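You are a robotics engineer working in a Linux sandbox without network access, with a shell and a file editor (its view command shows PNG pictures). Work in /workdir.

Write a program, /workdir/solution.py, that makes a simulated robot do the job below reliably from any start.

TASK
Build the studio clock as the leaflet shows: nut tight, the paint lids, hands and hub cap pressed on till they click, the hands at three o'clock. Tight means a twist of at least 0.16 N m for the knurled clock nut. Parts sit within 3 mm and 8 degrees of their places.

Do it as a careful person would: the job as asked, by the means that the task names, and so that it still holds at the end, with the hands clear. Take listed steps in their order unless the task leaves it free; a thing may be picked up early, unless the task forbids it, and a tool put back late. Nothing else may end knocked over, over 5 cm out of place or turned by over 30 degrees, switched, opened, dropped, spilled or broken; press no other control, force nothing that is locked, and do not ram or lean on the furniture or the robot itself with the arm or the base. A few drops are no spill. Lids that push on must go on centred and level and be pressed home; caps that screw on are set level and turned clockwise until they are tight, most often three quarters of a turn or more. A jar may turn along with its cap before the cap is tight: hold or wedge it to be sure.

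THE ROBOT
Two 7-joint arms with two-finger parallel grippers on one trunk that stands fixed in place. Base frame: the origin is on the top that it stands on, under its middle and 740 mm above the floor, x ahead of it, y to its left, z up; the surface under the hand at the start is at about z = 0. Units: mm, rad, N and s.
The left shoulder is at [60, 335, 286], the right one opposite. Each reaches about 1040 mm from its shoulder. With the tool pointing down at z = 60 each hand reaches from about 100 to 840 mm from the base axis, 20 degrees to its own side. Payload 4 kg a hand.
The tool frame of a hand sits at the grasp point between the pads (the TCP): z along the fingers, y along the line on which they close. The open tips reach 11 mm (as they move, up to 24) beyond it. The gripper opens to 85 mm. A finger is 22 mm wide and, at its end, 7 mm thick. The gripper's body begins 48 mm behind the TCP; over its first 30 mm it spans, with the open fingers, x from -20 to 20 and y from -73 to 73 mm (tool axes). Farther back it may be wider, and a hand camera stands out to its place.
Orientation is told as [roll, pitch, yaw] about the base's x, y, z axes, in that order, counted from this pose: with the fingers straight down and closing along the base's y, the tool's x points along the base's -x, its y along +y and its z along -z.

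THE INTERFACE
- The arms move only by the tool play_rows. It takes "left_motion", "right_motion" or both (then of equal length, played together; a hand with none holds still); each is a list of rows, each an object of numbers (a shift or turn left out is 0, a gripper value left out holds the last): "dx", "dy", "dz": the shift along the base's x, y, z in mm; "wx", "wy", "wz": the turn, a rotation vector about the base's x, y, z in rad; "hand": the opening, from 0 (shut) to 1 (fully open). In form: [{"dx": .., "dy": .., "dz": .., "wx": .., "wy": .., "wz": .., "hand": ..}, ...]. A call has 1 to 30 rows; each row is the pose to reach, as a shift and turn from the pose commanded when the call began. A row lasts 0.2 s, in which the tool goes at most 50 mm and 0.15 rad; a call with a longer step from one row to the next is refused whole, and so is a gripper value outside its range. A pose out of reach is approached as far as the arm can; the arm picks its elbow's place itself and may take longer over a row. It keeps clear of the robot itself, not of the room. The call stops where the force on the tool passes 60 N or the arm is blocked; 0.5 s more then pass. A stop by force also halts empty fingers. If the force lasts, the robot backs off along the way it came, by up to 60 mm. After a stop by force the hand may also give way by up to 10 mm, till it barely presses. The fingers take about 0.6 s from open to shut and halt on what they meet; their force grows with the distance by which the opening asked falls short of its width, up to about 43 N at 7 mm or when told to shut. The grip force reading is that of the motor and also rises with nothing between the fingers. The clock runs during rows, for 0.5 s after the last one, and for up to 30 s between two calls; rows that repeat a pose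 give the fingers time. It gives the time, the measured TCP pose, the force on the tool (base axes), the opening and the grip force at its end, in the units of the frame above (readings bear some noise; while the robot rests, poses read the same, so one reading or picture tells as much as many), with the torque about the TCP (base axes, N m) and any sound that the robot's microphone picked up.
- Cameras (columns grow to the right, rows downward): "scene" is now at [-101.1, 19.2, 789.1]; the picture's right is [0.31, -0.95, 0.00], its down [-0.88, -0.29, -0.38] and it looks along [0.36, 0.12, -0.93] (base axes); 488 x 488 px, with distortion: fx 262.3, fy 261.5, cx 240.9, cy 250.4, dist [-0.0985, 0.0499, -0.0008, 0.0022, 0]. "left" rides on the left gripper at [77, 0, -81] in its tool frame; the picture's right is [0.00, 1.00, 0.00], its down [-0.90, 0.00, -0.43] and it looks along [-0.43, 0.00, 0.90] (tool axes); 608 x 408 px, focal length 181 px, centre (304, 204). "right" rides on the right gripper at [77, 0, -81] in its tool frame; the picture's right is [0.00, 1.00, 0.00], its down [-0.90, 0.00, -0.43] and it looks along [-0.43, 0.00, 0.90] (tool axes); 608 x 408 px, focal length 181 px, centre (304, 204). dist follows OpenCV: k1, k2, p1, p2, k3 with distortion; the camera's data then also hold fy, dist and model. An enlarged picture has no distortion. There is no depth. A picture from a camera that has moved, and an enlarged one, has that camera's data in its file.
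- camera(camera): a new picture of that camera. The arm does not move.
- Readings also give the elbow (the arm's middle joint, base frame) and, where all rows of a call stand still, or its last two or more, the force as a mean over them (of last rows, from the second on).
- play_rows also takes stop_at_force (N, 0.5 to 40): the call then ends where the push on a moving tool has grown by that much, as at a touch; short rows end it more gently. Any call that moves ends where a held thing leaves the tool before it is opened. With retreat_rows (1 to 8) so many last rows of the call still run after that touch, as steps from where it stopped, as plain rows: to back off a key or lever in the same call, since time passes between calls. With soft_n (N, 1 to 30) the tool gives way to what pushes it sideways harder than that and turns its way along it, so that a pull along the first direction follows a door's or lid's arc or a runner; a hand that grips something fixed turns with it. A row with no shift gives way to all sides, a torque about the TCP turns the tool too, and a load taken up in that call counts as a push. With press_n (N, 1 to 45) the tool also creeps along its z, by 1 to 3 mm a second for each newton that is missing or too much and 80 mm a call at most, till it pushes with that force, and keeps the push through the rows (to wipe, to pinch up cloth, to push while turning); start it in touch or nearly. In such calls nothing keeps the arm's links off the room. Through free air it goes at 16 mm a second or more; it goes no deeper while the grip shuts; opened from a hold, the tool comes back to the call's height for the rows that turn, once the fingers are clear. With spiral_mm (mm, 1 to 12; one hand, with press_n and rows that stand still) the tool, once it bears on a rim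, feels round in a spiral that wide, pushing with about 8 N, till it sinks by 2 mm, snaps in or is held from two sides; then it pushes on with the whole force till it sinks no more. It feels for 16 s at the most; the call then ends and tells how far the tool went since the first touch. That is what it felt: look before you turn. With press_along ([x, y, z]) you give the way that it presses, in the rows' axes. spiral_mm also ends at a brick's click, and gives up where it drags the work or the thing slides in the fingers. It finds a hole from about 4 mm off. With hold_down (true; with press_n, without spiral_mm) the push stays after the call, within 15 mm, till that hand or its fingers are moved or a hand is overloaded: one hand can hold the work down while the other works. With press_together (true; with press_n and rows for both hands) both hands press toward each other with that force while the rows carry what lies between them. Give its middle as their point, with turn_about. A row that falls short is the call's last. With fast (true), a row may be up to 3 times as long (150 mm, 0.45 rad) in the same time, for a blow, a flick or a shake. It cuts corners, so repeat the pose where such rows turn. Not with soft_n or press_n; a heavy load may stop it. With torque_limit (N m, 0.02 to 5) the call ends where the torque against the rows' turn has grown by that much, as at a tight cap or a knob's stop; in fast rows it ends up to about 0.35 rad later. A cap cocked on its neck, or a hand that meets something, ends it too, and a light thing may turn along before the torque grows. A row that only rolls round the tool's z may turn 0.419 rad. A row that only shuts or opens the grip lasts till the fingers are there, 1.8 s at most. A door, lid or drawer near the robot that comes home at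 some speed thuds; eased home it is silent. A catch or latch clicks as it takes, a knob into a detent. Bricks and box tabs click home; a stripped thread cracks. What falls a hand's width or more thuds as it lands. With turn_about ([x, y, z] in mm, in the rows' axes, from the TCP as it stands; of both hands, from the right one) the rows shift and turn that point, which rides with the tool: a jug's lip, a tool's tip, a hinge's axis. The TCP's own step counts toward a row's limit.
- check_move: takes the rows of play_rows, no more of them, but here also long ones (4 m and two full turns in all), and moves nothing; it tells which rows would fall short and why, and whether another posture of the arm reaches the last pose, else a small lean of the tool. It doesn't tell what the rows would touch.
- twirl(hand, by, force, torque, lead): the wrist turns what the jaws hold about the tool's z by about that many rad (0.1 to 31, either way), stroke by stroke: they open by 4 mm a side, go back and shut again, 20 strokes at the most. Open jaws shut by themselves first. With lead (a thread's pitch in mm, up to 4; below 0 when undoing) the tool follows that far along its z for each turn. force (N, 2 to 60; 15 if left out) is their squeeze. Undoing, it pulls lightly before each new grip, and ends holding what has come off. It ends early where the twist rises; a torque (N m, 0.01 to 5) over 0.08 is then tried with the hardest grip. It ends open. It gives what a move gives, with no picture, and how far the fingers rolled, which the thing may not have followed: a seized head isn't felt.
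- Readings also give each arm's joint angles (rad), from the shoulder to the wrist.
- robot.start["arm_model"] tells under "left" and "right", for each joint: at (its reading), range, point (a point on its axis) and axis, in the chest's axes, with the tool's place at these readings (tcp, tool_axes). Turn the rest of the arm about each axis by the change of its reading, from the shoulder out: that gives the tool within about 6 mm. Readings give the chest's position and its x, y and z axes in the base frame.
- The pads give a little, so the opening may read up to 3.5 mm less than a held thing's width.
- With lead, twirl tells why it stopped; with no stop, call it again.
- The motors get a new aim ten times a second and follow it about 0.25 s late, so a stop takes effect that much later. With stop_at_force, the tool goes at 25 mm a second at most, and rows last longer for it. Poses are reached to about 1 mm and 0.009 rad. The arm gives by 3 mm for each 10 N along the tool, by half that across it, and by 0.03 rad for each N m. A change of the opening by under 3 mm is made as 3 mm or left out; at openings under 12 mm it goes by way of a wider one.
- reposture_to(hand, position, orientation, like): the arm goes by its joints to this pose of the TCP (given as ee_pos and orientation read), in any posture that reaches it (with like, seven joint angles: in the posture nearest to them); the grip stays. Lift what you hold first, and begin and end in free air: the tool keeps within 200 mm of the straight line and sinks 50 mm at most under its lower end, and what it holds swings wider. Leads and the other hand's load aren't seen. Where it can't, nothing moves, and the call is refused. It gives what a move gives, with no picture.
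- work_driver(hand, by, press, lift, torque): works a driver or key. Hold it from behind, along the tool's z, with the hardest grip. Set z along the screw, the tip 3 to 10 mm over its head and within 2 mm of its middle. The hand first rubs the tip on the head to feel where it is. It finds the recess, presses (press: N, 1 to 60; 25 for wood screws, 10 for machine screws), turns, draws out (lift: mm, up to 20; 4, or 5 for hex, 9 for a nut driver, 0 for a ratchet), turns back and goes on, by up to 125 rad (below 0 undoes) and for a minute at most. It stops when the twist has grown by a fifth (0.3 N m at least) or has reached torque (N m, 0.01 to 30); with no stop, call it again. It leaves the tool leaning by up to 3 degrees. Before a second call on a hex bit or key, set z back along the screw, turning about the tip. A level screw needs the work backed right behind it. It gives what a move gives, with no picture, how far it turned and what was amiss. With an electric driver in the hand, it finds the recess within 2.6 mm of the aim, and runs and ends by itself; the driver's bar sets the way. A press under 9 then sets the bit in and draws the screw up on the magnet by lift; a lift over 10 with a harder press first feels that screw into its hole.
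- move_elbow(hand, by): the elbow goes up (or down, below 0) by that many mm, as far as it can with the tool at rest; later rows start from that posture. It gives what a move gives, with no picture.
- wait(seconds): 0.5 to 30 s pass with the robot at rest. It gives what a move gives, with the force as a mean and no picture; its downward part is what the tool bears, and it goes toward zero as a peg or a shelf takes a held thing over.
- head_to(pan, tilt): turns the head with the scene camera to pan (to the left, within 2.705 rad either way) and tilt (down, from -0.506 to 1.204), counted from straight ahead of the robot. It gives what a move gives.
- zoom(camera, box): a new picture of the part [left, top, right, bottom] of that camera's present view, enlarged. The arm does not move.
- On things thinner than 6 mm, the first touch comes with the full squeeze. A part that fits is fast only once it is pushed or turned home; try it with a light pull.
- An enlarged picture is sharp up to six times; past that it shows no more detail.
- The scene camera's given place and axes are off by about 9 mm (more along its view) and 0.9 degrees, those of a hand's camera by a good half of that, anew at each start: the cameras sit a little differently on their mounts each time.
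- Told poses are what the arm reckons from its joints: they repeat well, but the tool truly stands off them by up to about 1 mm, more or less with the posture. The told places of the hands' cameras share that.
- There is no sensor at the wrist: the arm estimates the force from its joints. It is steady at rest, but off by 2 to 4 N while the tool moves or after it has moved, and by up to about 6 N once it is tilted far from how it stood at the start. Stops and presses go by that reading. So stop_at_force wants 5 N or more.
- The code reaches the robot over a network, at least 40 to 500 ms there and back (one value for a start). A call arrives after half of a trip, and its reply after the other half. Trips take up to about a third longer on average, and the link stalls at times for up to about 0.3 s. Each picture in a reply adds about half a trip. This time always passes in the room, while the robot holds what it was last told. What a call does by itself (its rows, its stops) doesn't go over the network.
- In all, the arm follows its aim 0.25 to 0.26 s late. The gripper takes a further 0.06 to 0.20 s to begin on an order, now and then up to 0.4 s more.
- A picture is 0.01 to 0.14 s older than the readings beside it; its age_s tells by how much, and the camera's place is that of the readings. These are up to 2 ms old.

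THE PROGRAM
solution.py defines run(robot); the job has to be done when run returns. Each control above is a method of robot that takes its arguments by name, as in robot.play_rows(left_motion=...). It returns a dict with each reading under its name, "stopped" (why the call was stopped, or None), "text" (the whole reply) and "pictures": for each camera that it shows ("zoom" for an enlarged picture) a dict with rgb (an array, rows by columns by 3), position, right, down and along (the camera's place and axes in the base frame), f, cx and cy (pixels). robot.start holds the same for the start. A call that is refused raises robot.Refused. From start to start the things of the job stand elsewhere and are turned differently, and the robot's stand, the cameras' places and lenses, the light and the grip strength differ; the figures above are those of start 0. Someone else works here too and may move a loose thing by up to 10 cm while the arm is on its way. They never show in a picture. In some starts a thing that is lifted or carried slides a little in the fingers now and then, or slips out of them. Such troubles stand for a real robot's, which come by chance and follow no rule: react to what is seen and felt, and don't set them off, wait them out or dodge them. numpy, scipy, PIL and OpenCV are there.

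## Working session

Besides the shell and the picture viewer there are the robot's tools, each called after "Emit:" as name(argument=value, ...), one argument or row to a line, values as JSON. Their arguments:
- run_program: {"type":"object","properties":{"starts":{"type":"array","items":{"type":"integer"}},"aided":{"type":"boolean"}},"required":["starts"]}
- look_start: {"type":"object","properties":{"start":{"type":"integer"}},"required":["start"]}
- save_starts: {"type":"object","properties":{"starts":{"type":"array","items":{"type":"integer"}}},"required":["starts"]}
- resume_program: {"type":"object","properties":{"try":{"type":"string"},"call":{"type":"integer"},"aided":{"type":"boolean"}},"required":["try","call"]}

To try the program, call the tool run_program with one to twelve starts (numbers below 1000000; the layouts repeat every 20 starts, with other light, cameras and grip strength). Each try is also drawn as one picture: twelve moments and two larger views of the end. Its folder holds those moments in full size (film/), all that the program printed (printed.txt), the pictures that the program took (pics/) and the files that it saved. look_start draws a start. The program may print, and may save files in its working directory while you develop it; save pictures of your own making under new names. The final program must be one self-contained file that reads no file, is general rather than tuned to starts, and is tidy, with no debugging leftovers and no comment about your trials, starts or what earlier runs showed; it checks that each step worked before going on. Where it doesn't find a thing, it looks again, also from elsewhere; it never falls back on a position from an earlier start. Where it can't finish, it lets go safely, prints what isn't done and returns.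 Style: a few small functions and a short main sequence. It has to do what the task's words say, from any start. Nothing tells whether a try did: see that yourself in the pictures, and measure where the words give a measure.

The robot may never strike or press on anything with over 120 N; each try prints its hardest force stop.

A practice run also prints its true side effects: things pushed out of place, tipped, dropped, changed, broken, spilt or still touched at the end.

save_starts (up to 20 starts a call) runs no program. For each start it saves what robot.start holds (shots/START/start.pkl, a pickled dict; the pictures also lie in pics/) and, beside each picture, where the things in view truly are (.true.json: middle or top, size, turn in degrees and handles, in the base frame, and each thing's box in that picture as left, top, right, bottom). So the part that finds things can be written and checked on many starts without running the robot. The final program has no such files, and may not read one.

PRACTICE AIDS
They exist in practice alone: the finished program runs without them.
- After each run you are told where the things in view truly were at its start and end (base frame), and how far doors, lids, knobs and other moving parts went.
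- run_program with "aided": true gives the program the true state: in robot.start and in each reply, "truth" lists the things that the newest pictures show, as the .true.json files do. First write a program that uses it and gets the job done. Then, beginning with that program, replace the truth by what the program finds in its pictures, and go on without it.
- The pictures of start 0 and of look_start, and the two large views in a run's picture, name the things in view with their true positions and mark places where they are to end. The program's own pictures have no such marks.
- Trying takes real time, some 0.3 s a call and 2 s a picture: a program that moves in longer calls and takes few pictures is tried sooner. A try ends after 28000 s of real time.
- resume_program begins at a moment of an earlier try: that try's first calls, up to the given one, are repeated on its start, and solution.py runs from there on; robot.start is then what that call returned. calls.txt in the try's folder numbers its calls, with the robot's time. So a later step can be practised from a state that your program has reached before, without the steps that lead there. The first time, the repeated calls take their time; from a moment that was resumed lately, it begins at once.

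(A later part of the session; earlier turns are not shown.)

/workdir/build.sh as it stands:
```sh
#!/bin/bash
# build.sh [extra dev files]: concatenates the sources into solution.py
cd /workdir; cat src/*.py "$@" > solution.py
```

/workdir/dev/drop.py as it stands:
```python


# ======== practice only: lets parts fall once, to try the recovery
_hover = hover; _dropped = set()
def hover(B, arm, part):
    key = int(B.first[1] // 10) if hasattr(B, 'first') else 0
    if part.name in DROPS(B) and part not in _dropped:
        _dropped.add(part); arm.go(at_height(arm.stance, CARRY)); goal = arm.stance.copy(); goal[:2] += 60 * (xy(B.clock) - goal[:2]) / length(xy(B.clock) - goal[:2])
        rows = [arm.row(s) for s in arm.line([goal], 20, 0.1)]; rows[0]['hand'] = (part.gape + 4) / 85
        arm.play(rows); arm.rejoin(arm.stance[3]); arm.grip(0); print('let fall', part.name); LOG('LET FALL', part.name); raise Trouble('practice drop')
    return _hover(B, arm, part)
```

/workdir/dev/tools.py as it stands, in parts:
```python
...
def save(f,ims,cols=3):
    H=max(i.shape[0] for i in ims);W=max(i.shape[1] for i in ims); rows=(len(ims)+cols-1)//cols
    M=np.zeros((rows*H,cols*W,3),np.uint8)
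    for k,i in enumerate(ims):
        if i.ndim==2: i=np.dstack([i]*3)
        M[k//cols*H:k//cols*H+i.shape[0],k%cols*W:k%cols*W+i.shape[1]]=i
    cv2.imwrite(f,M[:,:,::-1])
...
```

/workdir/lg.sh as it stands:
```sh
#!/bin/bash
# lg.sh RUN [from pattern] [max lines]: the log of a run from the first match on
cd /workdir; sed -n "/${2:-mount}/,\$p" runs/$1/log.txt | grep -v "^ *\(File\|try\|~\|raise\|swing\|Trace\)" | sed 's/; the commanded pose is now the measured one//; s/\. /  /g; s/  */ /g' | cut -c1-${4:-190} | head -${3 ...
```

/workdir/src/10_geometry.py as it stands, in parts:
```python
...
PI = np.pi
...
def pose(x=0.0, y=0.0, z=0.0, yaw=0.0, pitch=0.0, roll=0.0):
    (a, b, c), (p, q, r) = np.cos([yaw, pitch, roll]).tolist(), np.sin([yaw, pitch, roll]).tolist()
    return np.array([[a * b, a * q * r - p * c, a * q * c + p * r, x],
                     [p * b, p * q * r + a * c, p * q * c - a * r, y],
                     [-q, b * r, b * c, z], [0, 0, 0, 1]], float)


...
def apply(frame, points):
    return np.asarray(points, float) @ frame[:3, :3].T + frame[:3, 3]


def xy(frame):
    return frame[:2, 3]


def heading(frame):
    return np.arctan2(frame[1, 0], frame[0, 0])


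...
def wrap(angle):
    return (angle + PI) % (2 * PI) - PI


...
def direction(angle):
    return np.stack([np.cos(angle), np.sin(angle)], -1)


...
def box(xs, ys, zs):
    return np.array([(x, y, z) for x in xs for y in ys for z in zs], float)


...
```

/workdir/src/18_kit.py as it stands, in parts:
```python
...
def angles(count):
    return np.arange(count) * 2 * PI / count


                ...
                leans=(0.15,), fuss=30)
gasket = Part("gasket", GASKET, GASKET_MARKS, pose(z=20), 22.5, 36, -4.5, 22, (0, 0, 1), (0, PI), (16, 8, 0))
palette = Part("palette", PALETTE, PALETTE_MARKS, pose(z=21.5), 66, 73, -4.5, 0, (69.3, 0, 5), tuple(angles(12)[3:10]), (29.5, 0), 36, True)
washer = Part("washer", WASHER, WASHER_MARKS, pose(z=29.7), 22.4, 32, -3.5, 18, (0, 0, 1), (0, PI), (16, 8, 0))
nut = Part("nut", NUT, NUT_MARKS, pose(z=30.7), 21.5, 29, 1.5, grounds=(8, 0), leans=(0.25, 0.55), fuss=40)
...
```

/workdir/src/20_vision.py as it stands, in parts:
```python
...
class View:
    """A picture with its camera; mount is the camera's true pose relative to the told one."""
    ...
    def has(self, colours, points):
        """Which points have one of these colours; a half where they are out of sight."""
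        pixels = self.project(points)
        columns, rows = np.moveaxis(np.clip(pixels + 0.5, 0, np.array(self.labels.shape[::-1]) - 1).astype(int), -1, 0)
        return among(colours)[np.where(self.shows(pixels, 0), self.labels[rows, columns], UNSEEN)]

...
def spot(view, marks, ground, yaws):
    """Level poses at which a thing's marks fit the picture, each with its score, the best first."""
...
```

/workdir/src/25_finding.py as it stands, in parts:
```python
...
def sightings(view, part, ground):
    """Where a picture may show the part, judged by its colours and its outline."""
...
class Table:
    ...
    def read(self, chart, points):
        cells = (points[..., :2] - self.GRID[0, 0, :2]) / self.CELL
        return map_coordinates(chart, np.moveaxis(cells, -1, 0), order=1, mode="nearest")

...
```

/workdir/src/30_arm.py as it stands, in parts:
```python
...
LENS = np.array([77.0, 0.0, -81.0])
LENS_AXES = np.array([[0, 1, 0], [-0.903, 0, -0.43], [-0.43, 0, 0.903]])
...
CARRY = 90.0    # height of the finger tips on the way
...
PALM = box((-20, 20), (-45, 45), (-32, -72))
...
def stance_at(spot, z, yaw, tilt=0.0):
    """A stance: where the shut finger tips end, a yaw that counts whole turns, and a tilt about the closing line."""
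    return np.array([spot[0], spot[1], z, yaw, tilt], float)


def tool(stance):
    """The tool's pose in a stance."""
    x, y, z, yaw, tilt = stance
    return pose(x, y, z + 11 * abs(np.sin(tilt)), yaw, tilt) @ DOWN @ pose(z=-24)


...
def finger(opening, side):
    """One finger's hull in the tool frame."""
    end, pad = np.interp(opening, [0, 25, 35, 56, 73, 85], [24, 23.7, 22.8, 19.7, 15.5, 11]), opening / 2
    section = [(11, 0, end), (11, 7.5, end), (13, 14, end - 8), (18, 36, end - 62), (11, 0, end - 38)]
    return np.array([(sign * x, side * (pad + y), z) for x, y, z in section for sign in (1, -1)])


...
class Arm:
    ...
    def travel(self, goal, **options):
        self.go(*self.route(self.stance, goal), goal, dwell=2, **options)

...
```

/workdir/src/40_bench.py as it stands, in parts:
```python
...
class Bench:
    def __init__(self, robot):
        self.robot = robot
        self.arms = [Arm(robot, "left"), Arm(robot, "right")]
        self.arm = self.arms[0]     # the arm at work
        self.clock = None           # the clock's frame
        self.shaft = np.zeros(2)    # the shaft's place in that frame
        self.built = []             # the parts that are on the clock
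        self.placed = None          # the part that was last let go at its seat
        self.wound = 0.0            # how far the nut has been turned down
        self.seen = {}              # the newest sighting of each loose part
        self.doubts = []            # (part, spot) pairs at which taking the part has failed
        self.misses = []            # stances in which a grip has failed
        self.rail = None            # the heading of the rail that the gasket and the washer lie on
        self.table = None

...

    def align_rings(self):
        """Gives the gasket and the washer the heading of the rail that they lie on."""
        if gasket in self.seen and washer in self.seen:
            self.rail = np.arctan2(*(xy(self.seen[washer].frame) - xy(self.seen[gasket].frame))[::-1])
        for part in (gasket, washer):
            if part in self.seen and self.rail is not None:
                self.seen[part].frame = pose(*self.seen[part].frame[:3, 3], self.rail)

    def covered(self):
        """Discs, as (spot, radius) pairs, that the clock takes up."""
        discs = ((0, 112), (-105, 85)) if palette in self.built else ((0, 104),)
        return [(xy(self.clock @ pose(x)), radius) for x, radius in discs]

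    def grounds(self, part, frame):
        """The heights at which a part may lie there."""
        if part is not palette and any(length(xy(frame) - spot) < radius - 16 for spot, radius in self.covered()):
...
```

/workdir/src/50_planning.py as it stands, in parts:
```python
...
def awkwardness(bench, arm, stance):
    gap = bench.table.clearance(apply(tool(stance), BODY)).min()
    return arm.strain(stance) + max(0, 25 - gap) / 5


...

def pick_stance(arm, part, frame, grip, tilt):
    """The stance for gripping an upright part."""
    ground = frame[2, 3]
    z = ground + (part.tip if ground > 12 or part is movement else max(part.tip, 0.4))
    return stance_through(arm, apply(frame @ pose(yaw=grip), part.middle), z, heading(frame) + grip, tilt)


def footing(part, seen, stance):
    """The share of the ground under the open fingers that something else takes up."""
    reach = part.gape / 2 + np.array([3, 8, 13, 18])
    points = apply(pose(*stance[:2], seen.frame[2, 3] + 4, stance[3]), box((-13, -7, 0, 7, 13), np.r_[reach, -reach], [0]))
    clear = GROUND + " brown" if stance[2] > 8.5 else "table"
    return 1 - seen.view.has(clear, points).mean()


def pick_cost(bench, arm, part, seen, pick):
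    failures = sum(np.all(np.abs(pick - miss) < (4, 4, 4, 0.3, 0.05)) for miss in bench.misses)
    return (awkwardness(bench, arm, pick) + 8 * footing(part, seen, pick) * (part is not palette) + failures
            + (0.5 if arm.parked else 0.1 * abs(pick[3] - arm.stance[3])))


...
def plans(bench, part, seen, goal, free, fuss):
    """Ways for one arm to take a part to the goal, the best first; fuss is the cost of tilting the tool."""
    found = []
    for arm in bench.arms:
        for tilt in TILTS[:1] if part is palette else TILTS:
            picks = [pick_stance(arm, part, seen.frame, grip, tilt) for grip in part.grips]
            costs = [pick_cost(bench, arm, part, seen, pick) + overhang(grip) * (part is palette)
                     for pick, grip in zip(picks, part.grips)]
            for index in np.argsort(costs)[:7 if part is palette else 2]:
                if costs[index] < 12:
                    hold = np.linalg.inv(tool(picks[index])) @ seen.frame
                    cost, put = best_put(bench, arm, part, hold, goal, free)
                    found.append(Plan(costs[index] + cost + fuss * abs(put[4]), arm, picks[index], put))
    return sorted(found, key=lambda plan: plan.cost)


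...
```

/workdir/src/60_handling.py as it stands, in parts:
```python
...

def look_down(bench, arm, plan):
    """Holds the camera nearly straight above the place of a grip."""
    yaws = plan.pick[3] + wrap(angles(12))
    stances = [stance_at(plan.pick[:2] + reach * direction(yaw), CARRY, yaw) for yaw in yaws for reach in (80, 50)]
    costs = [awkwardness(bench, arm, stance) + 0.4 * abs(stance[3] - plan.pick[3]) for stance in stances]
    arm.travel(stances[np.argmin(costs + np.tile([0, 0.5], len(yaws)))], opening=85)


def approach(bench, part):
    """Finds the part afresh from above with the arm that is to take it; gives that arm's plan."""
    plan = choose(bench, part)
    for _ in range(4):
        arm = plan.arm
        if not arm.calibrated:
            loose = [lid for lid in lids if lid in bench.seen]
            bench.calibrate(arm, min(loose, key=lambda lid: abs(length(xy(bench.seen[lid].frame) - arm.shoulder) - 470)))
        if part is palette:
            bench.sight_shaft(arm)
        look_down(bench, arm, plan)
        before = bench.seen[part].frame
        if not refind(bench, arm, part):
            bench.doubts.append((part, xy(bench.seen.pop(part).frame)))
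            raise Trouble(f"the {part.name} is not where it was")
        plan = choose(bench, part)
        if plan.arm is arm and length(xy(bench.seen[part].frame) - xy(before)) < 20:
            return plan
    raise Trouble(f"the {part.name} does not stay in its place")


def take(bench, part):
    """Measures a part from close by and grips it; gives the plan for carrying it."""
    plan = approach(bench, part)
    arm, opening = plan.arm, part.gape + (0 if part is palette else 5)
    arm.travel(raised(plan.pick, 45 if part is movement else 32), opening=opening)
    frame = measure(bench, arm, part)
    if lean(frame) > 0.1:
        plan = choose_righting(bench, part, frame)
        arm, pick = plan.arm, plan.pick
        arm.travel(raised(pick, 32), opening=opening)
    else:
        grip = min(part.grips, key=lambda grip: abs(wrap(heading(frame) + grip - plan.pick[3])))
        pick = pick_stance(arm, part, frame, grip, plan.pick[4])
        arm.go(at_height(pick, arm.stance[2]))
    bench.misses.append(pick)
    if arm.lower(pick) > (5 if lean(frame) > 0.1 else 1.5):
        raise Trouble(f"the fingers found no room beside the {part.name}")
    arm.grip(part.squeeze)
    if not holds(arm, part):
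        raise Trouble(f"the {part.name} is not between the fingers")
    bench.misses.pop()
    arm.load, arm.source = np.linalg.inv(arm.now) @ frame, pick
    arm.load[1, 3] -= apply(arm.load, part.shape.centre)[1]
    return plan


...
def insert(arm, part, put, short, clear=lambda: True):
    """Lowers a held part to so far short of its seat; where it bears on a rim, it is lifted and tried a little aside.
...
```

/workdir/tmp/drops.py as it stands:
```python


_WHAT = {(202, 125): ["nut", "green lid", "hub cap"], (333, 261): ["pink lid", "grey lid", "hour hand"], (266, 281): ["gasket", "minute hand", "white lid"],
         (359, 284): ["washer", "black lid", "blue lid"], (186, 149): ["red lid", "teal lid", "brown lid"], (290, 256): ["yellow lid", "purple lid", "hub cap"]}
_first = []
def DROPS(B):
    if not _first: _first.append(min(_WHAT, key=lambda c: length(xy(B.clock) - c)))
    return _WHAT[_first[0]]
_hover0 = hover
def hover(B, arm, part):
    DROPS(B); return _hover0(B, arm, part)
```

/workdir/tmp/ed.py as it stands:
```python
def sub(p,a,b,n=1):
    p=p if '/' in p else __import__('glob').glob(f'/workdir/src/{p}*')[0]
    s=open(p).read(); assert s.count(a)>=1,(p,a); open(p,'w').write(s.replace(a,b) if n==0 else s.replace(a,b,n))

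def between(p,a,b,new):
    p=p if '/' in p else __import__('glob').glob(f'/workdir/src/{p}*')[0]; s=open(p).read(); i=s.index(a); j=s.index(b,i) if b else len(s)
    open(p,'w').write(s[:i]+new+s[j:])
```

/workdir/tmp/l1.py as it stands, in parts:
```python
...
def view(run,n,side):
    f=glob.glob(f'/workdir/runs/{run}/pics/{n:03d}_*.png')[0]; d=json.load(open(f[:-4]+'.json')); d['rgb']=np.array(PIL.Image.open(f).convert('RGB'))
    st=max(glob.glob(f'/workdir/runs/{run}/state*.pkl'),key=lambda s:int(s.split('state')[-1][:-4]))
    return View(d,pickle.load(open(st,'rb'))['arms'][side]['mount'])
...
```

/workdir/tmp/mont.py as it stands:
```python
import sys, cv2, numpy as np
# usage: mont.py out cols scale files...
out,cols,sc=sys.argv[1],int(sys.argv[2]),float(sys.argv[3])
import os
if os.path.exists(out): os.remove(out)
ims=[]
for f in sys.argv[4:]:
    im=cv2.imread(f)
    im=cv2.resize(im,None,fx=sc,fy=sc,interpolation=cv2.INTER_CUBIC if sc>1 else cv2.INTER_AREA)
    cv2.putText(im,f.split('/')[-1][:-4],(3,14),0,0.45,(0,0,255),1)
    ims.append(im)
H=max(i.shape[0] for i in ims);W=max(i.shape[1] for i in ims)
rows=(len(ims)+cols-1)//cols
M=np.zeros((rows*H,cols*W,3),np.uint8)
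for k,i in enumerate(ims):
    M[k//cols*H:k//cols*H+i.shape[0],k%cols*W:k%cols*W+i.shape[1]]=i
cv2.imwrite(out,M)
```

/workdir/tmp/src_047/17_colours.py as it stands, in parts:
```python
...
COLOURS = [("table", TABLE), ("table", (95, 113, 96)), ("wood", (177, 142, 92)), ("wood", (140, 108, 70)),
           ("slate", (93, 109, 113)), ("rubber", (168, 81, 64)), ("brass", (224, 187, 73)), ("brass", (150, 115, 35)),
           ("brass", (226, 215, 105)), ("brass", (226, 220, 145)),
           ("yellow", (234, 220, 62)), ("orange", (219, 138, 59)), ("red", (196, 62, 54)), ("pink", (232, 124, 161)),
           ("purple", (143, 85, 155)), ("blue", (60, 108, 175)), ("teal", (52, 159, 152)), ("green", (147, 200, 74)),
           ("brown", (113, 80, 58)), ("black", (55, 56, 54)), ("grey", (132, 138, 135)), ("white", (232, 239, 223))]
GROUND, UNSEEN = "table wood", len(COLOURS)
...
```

```bash
cd /workdir && python tmp/mont.py tmp/m.png 2 0.9 runs/051_start12/pics/136_left.png runs/051_start12/pics/137_left.png runs/051_start14/v46.jpg runs/051_start14/v046.jpg 2>/dev/null || python tmp/mont.py tmp/m.png 2 0.9 runs/051_start12/pics/136_left.png runs/051_start14/v046.jpg; ls dev
```

```text
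base0.py
base1.py
c1.py
data.py
dbg.py
drop.py
e1.py
e10.py
e11.py
e12.py
e13.py
e14.py
e15.py
e16.py
e17.py
e18.py
e19.py
e2.py
e20.py
e3.py
e4.py
e5.py
e6.py
e7.py
e8.py
e9.py
t1.py
t2.py
tools.py
trace.py
x1.py
## Design v2[ WARN:0@0.008] global loadsave.cpp:275 findDecoder imread_('runs/051_start12/pics/136_left.png'): can't open/read file: check file path/integrity
Traceback (most recent call last):
  File "/workdir/tmp/mont.py", line 9, in <module>
    im=cv2.resize(im,None,fx=sc,fy=sc,interpolation=cv2.INTER_CUBIC if sc>1 else cv2.INTER_AREA)
cv2.error: OpenCV(4.12.0) /io/opencv/modules/imgproc/src/resize.cpp:4208: error: (-215:Assertion failed) !ssize.empty() in function 'resize'
```

View /workdir/tmp/m.png

```text
The path /workdir/tmp/m.png does not exist. Please provide a valid path.
```

```bash
cd /workdir && ls runs/051_start12/pics | grep "^13" | tr '\n' ' '; python tmp/mont.py tmp/m.png 2 0.9 runs/051_start12/pics/13[56]_*.png runs/051_start12/pics/137_*.png runs/051_start14/v046.jpg 2>&1 | tail -1; ls tmp/m.png
```

```text
132_zoom.json 132_zoom.png 133_zoom.json 133_zoom.png 135_zoom.json 135_zoom.png ls: cannot access 'tmp/m.png': No such file or directory
```

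```bash
cd /workdir && ls runs/051_start12/pics | grep png | sed -n 38,56p | tr '\n' ' '; sed -n 128,137p runs/051_start12/calls.txt | tr '\n' '|'; python tmp/mont.py tmp/m.png 2 0.9 runs/051_start12/pics/135_zoom.png  runs/051_start14/v046.jpg
```

```text
106_zoom.png 111_zoom.png 112_zoom.png 121_zoom.png 132_zoom.png 133_zoom.png 135_zoom.png 143_zoom.png 145_zoom.png 153_zoom.png 161_zoom.png 162_zoom.png 165_left.png 166_left.png 170_left.png 176_zoom.png 177_zoom.png 180_left.png 181_zoom.png 128 280.7 s reposture_to|129 285.3 s reposture_to|130 286.1 s play_rows|131 286.3 s check_move|132 290.8 s play_rows|133 290.9 s zoom|134 291.3 s zoom|135 296.0 s play_rows|136 296.2 s camera|137 296.8 s camera|
```

View /workdir/tmp/m.png

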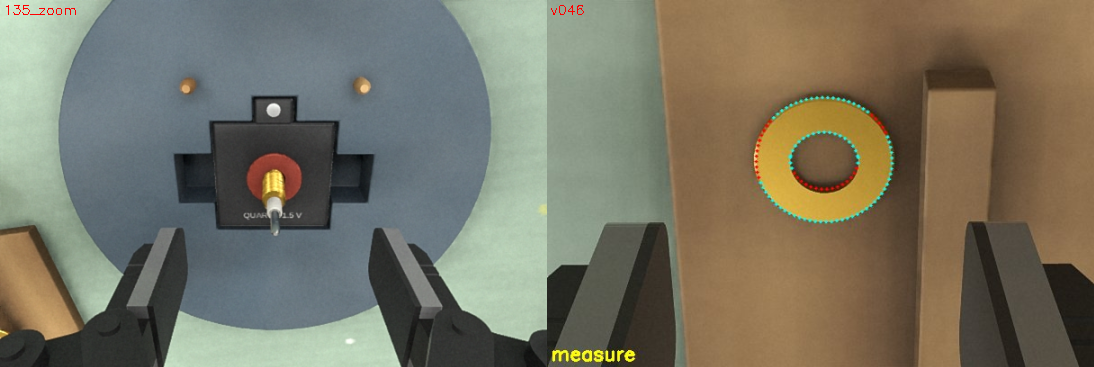

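```bash
cd /workdir && python tmp/mont.py tmp/m.png 2 0.9 runs/051_start12/pics/165_left.png runs/051_start12/pics/166_left.png
```

```text
(no output)
```

View /workdir/tmp/m.png

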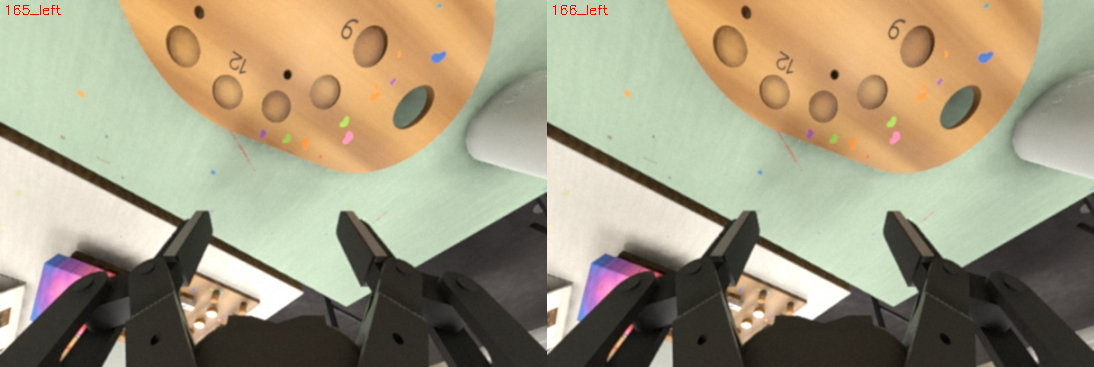

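```bash
cd /workdir && python - <<'EOF'
import sys; sys.path.insert(0,'/workdir/tmp')
from ed import *
between('60','def look_down','def approach','''def look_down(bench, arm, part, plan):
    """Holds the camera nearly straight above a part, or so that all of the palette is in view."""
    yaws, middle = plan.pick[3] + wrap(angles(12)), xy(bench.seen[part].frame)
    reaches = (20, 0) if part is palette else (80, 50)
    stances = [stance_at(middle + reach * direction(yaw), CARRY, yaw) for yaw in yaws for reach in reaches]
    costs = [awkwardness(bench, arm, stance) + 0.4 * abs(stance[3] - plan.pick[3]) for stance in stances]
    arm.travel(stances[np.argmin(costs + np.tile([0, 0.5], len(yaws)))], opening=85)


''')
sub('60','look_down(bench, arm, plan)','look_down(bench, arm, part, plan)')
sub('60','''        grip = min(part.grips, key''','''        bench.seen[part].frame = frame
        grip = min(grips(part, frame), key''')
sub('18','''22, (0, 0, 1), (0, PI), (16, 8, 0))''','''22, (0, 0, 1), grounds=(16, 8, 0))''')
sub('18','''18, (0, 0, 1), (0, PI), (16, 8, 0))''','''18, (0, 0, 1), grounds=(16, 8, 0))''')
sub('50','''def pick_stance(arm''','''def grips(part, frame):
    """The turns at which a part can be gripped; a ring that lies on the rail is taken across it."""
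    return (0, PI) if part in (gasket, washer) and frame[2, 3] > 12 else part.grips


def pick_stance(arm''')
sub('50','max(part.tip, 0.4))','max(part.tip, -0.7))')
between('50','def footing','def pick_cost','''def footing(bench, part, seen, stance):
    """The share of the ground under the open fingers that something else takes up."""
    reach = part.gape / 2 + np.array([3, 8, 13, 18])
    points = apply(pose(*stance[:2], seen.frame[2, 3] + 4, stance[3]), box((-13, -7, 0, 7, 13), np.r_[reach, -reach], [0]))
    clear = seen.view.has(GROUND + " brown" if stance[2] > 5 + 3.5 * (seen.frame[2, 3] < 5) else "table", points)
    return 1 - np.mean(clear * ~bench.over_rail(points))


''')
sub('50','8 * footing(part, seen, pick)','8 * footing(bench, part, seen, pick)')
sub('50','''            picks = [pick_stance(arm, part, seen.frame, grip, tilt) for grip in part.grips]''','''            picks = [pick_stance(arm, part, seen.frame, grip, tilt) for grip in turns]''')
sub('50','for pick, grip in zip(picks, part.grips)]','for pick, grip in zip(picks, turns)]')
sub('50','''tilting the tool."""
    found = []''','''tilting the tool."""
    found, turns = [], grips(part, seen.frame)''')
between('40','    def align_rings','    def covered','''    def align_rings(self):
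        """Notes the rail that the gasket and the washer lie on, and gives them its heading."""
        lying = [self.seen[part] for part in (gasket, washer) if part in self.seen]
        if self.rail is None and len(lying) == 2:
            first, second = (xy(seen.frame) for seen in lying)
            self.rail = pose(*(first + second) / 2, 0, np.arctan2(*(second - first)[::-1]))
        for seen in lying * (self.rail is not None):
            seen.frame = pose(*seen.frame[:3, 3], heading(self.rail))

    def over_rail(self, points):
        if self.rail is None:
            return np.zeros(len(points), bool)
        return np.all(np.abs(apply(np.linalg.inv(self.rail), points)[:, :2]) < (42, 7), 1)

''')
sub('40','# the heading of the rail that','# the pose of the rail that')
EOF
grep -n "footing" src/*.py; ls runs/051_start14/state*; ls runs/051_start12/state*
```

```text
src/50_planning.py:38:def footing(bench, part, seen, stance):
src/50_planning.py:48:    return (awkwardness(bench, arm, pick) + 8 * footing(bench, part, seen, pick) * (part is not palette) + failures
runs/051_start14/state113.pkl
runs/051_start14/state145.pkl
runs/051_start14/state56.pkl
runs/051_start14/state82.pkl
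runs/051_start12/state108.pkl
runs/051_start12/state53.pkl
runs/051_start12/state78.pkl
```

```bash
cd /workdir && python - <<'EOF'
import sys; sys.path.insert(0,'/workdir/tmp')
from ed import *
sub('50','''    clear = seen.view.has(GROUND + " brown" if stance[2] > 5 + 3.5 * (seen.frame[2, 3] < 5) else "table", points)
    return 1 - np.mean(clear * ~bench.over_rail(points))''','''    above_strip = stance[2] > 8.5 or seen.frame[2, 3] > 4
    return 1 - np.mean(seen.view.has(GROUND + " brown" if above_strip else "table", points) * ~bench.over_rail(points))''')
EOF
./build.sh dev/trace.py dev/drop.py tmp/drops.py && python -c "import solution" && echo ok
```

```text
ok
```

Emit:
run_program(
  starts=[12,14],
  aided=true,
)

```text
start 12: the program ran to its end; ended at 1166 s after 646 calls; force stops 0; side effects: none; picture: runs/052_start12/film.png
truly, at the start (base frame, mm): clock back middle [202.0, 125.0, 15.0], turned 81.0 degrees; clock movement middle [438.0, 49.0, 31.0], turned 22.0 degrees; rubber gasket middle [240.0, -60.0, 17.0], turned -90.0 degrees; wooden palette middle [286.0, 411.0, 34.0], turned 8.0 degrees; brass washer middle [290.0, -60.0, 17.0], turned -90.0 degrees; knurled clock nut middle [348.0, -67.0, 13.0], turned -75.0 degrees; yellow paint lid middle [187.0, -37.0, 11.0], turned -120.0 degrees; orange paint lid middle [207.0, -299.0, 11.0], turned -74.0 degrees; red paint lid middle [299.0, -324.0, 11.0], turned 47.0 degrees; pink paint lid middle [372.0, -155.0, 11.0], turned -98.0 degrees; purple paint lid middle [225.0, -197.0, 11.0], turned -166.0 degrees; blue paint lid middle [322.0, -242.0, 11.0], turned -110.0 degrees; teal paint lid middle [306.0, -149.0, 11.0], turned -82.0 degrees; green paint lid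 middle [535.0, -120.0, 11.0], turned -20.0 degrees; brown paint lid middle [69.0, -143.0, 11.0], turned -75.0 degrees; black paint lid middle [457.0, -185.0, 11.0], turned -100.0 degrees
truly, at the end (base frame, mm): clock back middle [216.0, 112.0, 15.0], turned -59.0 degrees; wooden palette middle [198.0, 143.0, 26.0], turned -59.0 degrees; yellow paint lid middle [285.0, 154.0, 36.0], turned -89.0 degrees; orange paint lid middle [296.0, 114.0, 36.0], turned -104.0 degrees; red paint lid middle [286.0, 74.0, 36.0], turned 47.0 degrees; pink paint lid middle [257.0, 44.0, 36.0], turned -83.0 degrees; purple paint lid middle [225.0, -197.0, 11.0], turned -166.0 degrees; blue paint lid middle [322.0, -242.0, 11.0], turned -110.0 degrees; teal paint lid middle [306.0, -149.0, 11.0], turned -82.0 degrees; brown paint lid middle [69.0, -143.0, 11.0], turned -75.0 degrees; black paint lid middle [457.0, -185.0, 11.0], turned -100.0 degrees; grey paint lid middle [519.0, -264.0, 11.0], turned 131.0 degrees; white paint lid middle [408.0, -241.0, 11.0], turned -112.0 degrees; short clock hand middle [385.0, -58.0, 12.0], turned -90.0 degrees; long clock hand middle [432.0, -59.0, 12.0], turned -180.0 degrees; wringer cheek middle [285.0, -625.0, 31.0], turned -90.0 degrees
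let fall nut
#194 practice drop
let fall green lid
#455 practice drop
#491 green lid is not where it was
#528 green lid is not where it was
#566 green lid is not where it was
#604 green lid is not where it was
#642 green lid is not where it was
Stopped: the green lid is not where it was. Not fitted: green lid, teal lid, blue lid, purple lid, white lid, grey lid, black lid, brown lid, hour hand, minute hand, hub cap
built 9 cpu 127

start 14: the program ran to its end; ended at 719 s after 336 calls; force stops 0; side effects: none; picture: runs/052_start14/film.png
truly, at the start (base frame, mm): clock back middle [333.0, 261.0, 15.0], turned -33.0 degrees; clock movement middle [554.0, -65.0, 31.0], turned 72.0 degrees; rubber gasket middle [216.0, 52.0, 17.0], turned -92.0 degrees; wooden palette middle [389.0, 578.0, 34.0], turned -6.0 degrees; brass washer middle [266.0, 50.0, 17.0], turned -92.0 degrees; knurled clock nut middle [317.0, 61.0, 13.0], turned 143.0 degrees; yellow paint lid middle [136.0, 0.0, 11.0], turned 25.0 degrees; orange paint lid middle [265.0, -260.0, 11.0], turned -22.0 degrees; red paint lid middle [275.0, -204.0, 11.0], turned 101.0 degrees; pink paint lid middle [253.0, -47.0, 11.0], turned -105.0 degrees; purple paint lid middle [325.0, -152.0, 11.0], turned -85.0 degrees; blue paint lid middle [409.0, -82.0, 11.0], turned -86.0 degrees; teal paint lid middle [319.0, -37.0, 11.0], turned -86.0 degrees; green paint lid middle [459.0, -32.0, 11.0], turned -108.0 degrees; brown paint lid middle [153.0, -68.0, 11.0], turned 39.0 degrees; black paint lid middle [359.0, -104.0, 11.0], turned -27.0 degrees
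truly, at the end (base frame, mm): clock back middle [333.0, 260.0, 15.0], turned -41.0 degrees; clock movement middle [337.0, 264.0, 35.0], turned -42.0 degrees; wooden palette middle [389.0, 578.0, 34.0], turned -6.0 degrees; knurled clock nut middle [317.0, 61.0, 13.0], turned 143.0 degrees; yellow paint lid middle [136.0, 0.0, 11.0], turned 25.0 degrees; orange paint lid middle [265.0, -260.0, 11.0], turned -22.0 degrees; red paint lid middle [275.0, -204.0, 11.0], turned 101.0 degrees; pink paint lid middle [253.0, -47.0, 11.0], turned -105.0 degrees; purple paint lid middle [325.0, -152.0, 11.0], turned -85.0 degrees; blue paint lid middle [409.0, -82.0, 11.0], turned -86.0 degrees; teal paint lid middle [319.0, -37.0, 11.0], turned -86.0 degrees; green paint lid middle [459.0, -32.0, 11.0], turned -108.0 degrees; brown paint lid middle [153.0, -68.0, 11.0], turned 39.0 degrees; black paint lid middle [359.0, -104.0, 11.0], turned -27.0 degrees; grey paint lid middle [375.0, -216.0, 11.0], turned 131.0 degrees; white paint lid middle [250.0, -101.0, 11.0], turned -164.0 degrees
#133 palette is not where it was
#173 palette is not where it was
#213 palette is not where it was
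#253 palette is not where it was
#293 palette is not where it was
#333 palette is not where it was
Stopped: the palette is not where it was. Not fitted: palette, washer, nut, pink lid, red lid, orange lid, yellow lid, green lid, teal lid, blue lid, purple lid, white lid, grey lid, black lid, brown lid, hour hand, minute hand, hub cap
built 2 cpu 122
```

```bash
cd /workdir; ./lg.sh 052_start14 "take palette" 12 200; echo =====; ./lg.sh 052_start12 "LET FALL green" 24 330; ls runs/052_start14/pics | grep "left.png" | tr '\n' ' '
```

```text
 take palette #121 t271
 choose 0.8 left [368.86 613.65 24.48 2.51 0 ] [310.64 325.49 16.95 1.9 0 ] final True
 sight_shaft left #127 t287
 loc sight_clock v28 s1.00 [332.24 259.74 0.1 -40.44 0.14] d [-0.69 -0.33 0.16] 0.6
 loc sight_shaft v29 s0.82 [332.43 259.51 4.1 -40.44 0 ] d [-0.32 -0 0 ] 0.0
 sight_shaft [ 0.3 -0.05]
 refind False 0.96 [424.91 572.91 28.98 -6.01 0 ]
 !! TROUBLE the palette is not where it was
 recover palette #133 t296
 look_for palette #134 t298
 find_clock #134 t298
 loc seek_clock v30 s0.99 [334 256.93 0.45 -40.28 0 ] d [ 1.76 -2.81 0.35] 0.2
=====
 LET FALL green lid
 !! TROUBLE practice drop
 recover green lid #455 t804
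 look_for green lid #456 t805
 find_clock #456 t805
 loc seek_clock v127 s0.84 [216.21 112.19 -0.26 -59.15 0 ] d [ 1.13 -0.49 -0.04] 0.1
 loc seek_clock v128 s0.69 [216.65 111.99 0.12 -89.18 0 ] d [3.04 2.6 0.12] -9.2
 seek_clock True [216.21 112.19 -0.26 -59.15 0 ]
 stance_over left [136.22 111.01 82 1.57 -0.1 ]
 loc sight_clock v129 s0.91 [215.98 111.82 -0.14 -59.29 0.19] d [-0.23 -0.37 0.12] -0.1
 loc sits v130 s0.27 [135.92 104.82 24.06 -59.29 0 ] d [-0.07 -6.02 0 ] 0.0
 sits False
 survey #464 t824
 survey minute 0.92[432 -36.] hour 0.89[385 -44.] teal 0.89[ 306 -148.] black 0.81[137 234.] purple 0.84[ 227 -199.] white 0.82[ 408 -241.] blue 0.80[ 323 -243.] brown 0.76[ 71 -141.] grey 0.69[ 519 -269.] hub 0.51[469 -41.] green 0.25[264 209.] wall 720.0
 bring green lid #484 t854
 take green lid #484 t854
 choose 0.1 right [263.69 209.23 9.46 -1.05 0 ] [135.99 110.83 33.06 -1.3 0 ] final True
 refind False 0.25 [263.69 209.23 0.46 0 0 ]
 !! TROUBLE the green lid is not where it was
 recover green lid #491 t870
 look_for green lid #492 t872
 find_clock #492 t872
 loc seek_clock v131 s0.87 [215.52 112.42 0.15 -59.28 0 ] d [-0.46 0.6 0.29] 0.0
 loc seek_clock v132 s0.70 [215.96 112.11 0.35 -89.38 0 ] d [2.47 3.36 0.35] -9.4
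000_left.png 051_left.png 058_left.png 163_left.png 167_left.png 177_left.png 184_left.png 207_left.png 211_left.png 221_left.png 228_left.png 250_left.png 255_left.png 264_left.png 271_left.png 293_left.png 297_left.png 307_left.png 313_left.png 336_left.png 340_left.png 349_left.png 356_left.png 378_left.png 
```

View /workdir/runs/052_start12/film.png

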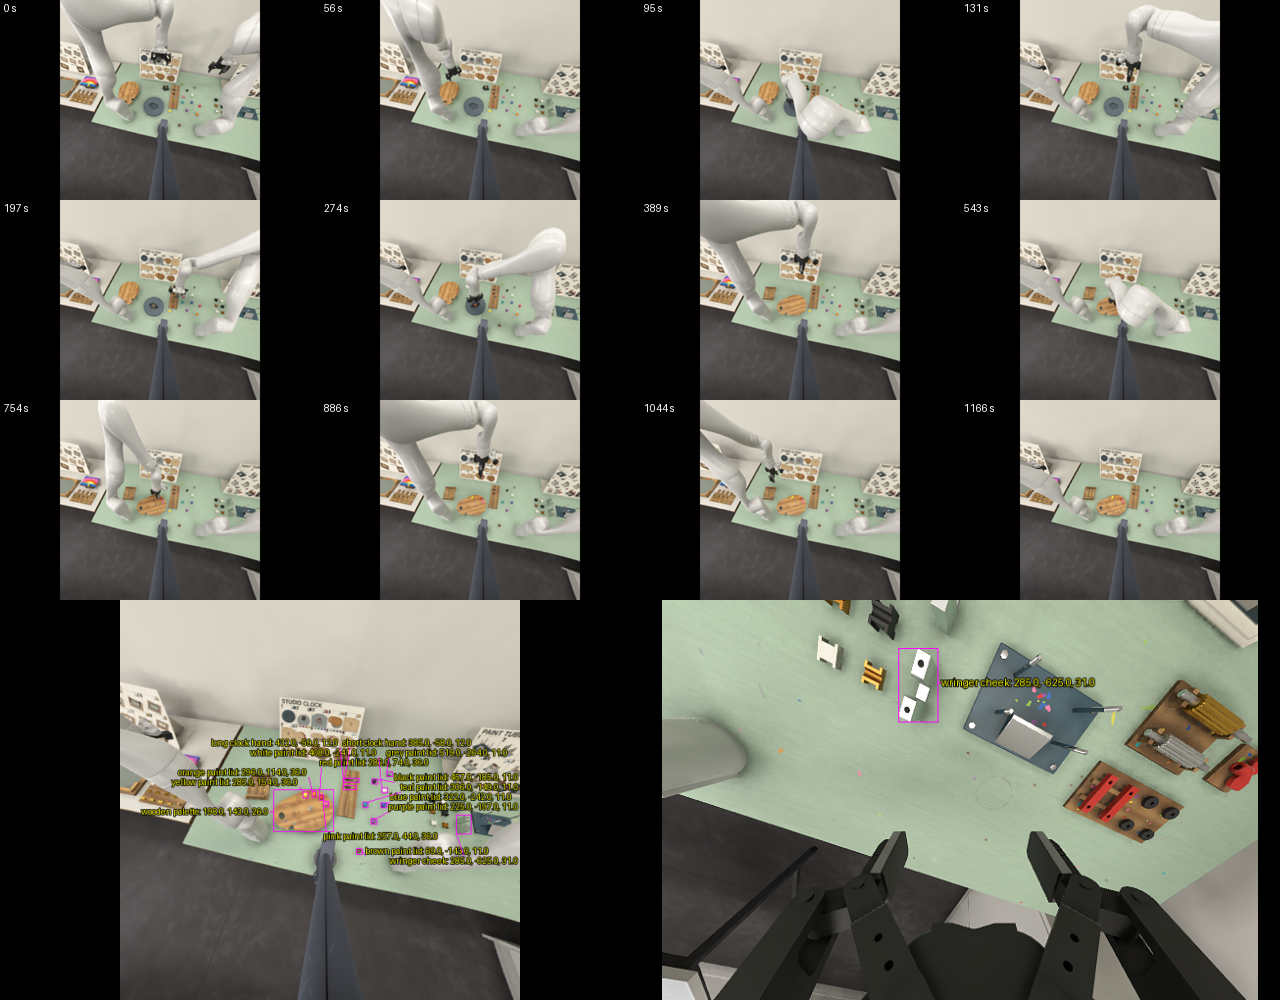

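```bash
cd /workdir && ls runs/052_start12/pics | grep png | tail -22 | tr '\n' ' '; python tmp/mont.py tmp/m.png 2 1 runs/052_start14/pics/163_left.png $(ls runs/052_start12/pics/*_right.png | tail -3)
```

```text
655_zoom.png 656_right.png 663_left.png 667_zoom.png 668_zoom.png 671_left.png 672_zoom.png 673_zoom.png 674_zoom.png 675_zoom.png 678_right.png 679_zoom.png 680_zoom.png 681_zoom.png 682_zoom.png 684_right.png 685_zoom.png 686_zoom.png 687_zoom.png 688_zoom.png 694_zoom.png 695_right.png 
```

View /workdir/tmp/m.png

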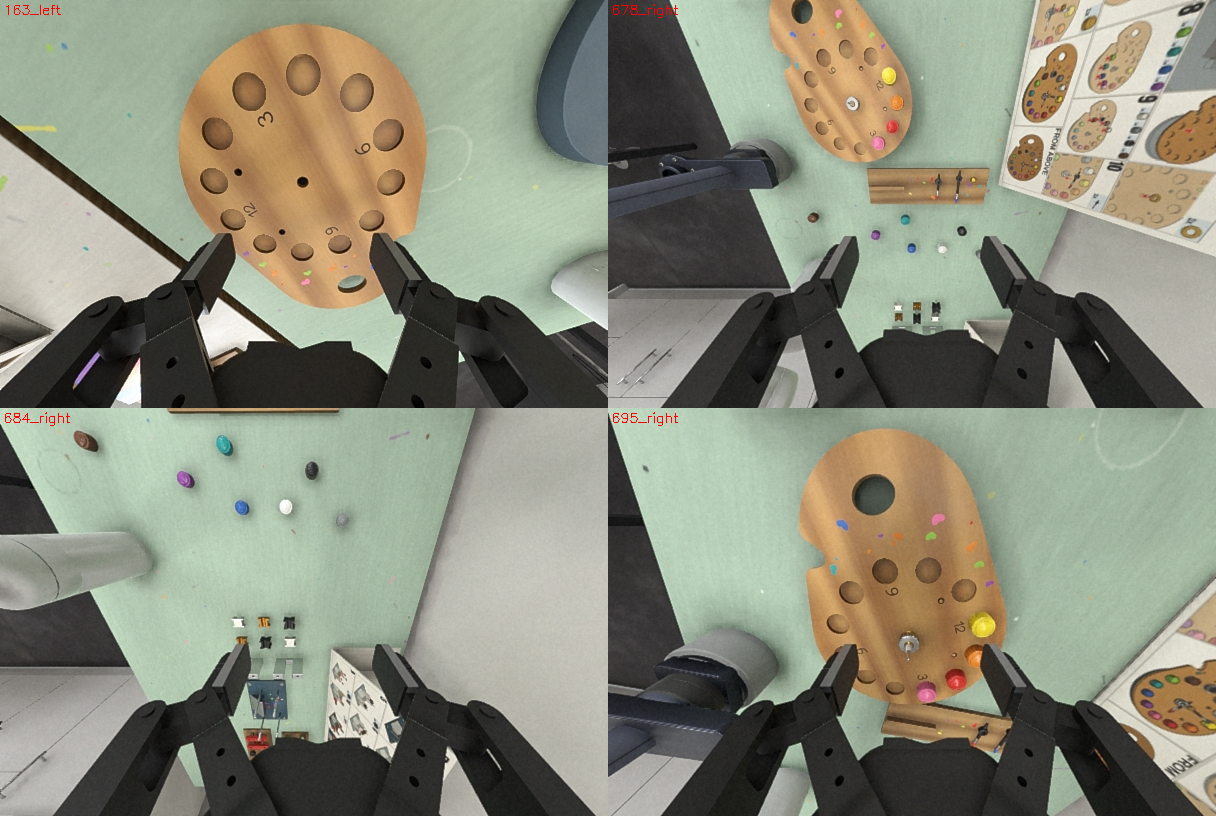

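```bash
cd /workdir && export OMP_NUM_THREADS=1; cat runs/052_start14/pics/163_left.json | head -c 600; echo; cat > tmp/off.py <<'EOF'
import sys, json, pickle, glob, numpy as np, PIL.Image
src = ''.join(open(f).read() for f in sorted(glob.glob('/workdir/src/*.py')))
import types; S = types.ModuleType('S'); sys.modules['S'] = S; exec(src, S.__dict__); globals().update({k: v for k, v in S.__dict__.items() if not k.startswith('__')})
np.set_printoptions(precision=2, suppress=True, linewidth=200)
def load(run, name, side='left', opening=85):
    j = json.load(open(f'/workdir/runs/{run}/pics/{name}.json')); j['rgb'] = np.array(PIL.Image.open(f'/workdir/runs/{run}/pics/{name}.png').convert('RGB'))
    D = pickle.load(open(sorted(glob.glob(f'/workdir/runs/{run}/state*.pkl'), key=lambda s: int(s.split('state')[-1][:-4]))[-1], 'rb'))
    v = View(j, D['arms'][side != 'left']['mount'])
    cam = np.eye(4); cam[:3, :3] = Rotation.from_matrix(LENS_AXES.T).as_matrix(); cam[:3, 3] = LENS
    if 'zoom' not in name:
        now = v.told @ np.linalg.inv(cam); v.blockers = [apply(now, s) for s in (PALM, finger(opening, 1), finger(opening, -1))]
    return v
EOF
cat > tmp/a.py <<'EOF'
from off import *
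v = load('052_start14', '163_left')
for sc, f in spot(v, palette.marks, 29, angles(36)):
    print(sc, f[:3,3], np.degrees(heading(f)), [v.has(c, apply(f, p)).mean().round(2) for c, p in palette.marks])
f = pose(424.9, 572.9, 29, np.radians(-6)); print([v.has(c, apply(f, p)).round(1) for c, p in palette.marks])
for s in sightings(v, palette, 29): print(s.score, s.frame[:3,3], np.degrees(heading(s.frame)))
cols = np.array([c for _, c in COLOURS] + [(255, 0, 255)], np.uint8); PIL.Image.fromarray(cols[v.labels]).save('/workdir/tmp/m.png')
EOF
cd tmp && python a.py
```

```text
{"position": [471.3, 540.8, 196.0], "right": [-0.5807, -0.8141, 0.0037], "down": [-0.7356, 0.5266, 0.4262], "along": [-0.3489, 0.2448, -0.9046], "f": 180.6, "cx": 304.0, "cy": 204.0, "age_s": 0.019}
0.6220238095238095 [375.01 535.03  29.  ] -140.00000000000006 [np.float64(1.0), np.float64(0.79), np.float64(1.0), np.float64(0.71)]
0.1964285714285714 [577.68 546.94  29.  ] 0.0 [np.float64(1.0), np.float64(0.46), np.float64(1.0), np.float64(0.43)]
0.1875 [396.56 724.41  29.  ] 70.0 [np.float64(1.0), np.float64(0.44), np.float64(1.0), np.float64(0.43)]
[array([1.]), array([1., 1., 1., 1., 1., 1., 1., 1., 1., 1., 1., 1., 1., 1., 1., 1., 1., 1., 1., 1., 1., 1., 1., 1.]), array([1. , 1. , 1. , 0.5, 0.5, 0.5]), array([0.5, 0.5, 0.5, 0.5, 1. , 0.5, 1. ])]
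0.3554421768707483 [381.68 526.06  30.45] -138.32115737926296
0.13095238095238093 [562.75 559.07  29.03] 23.9738786882915
0.12453358208955224 [402.53 726.31  29.21] 112.94444728698149
```

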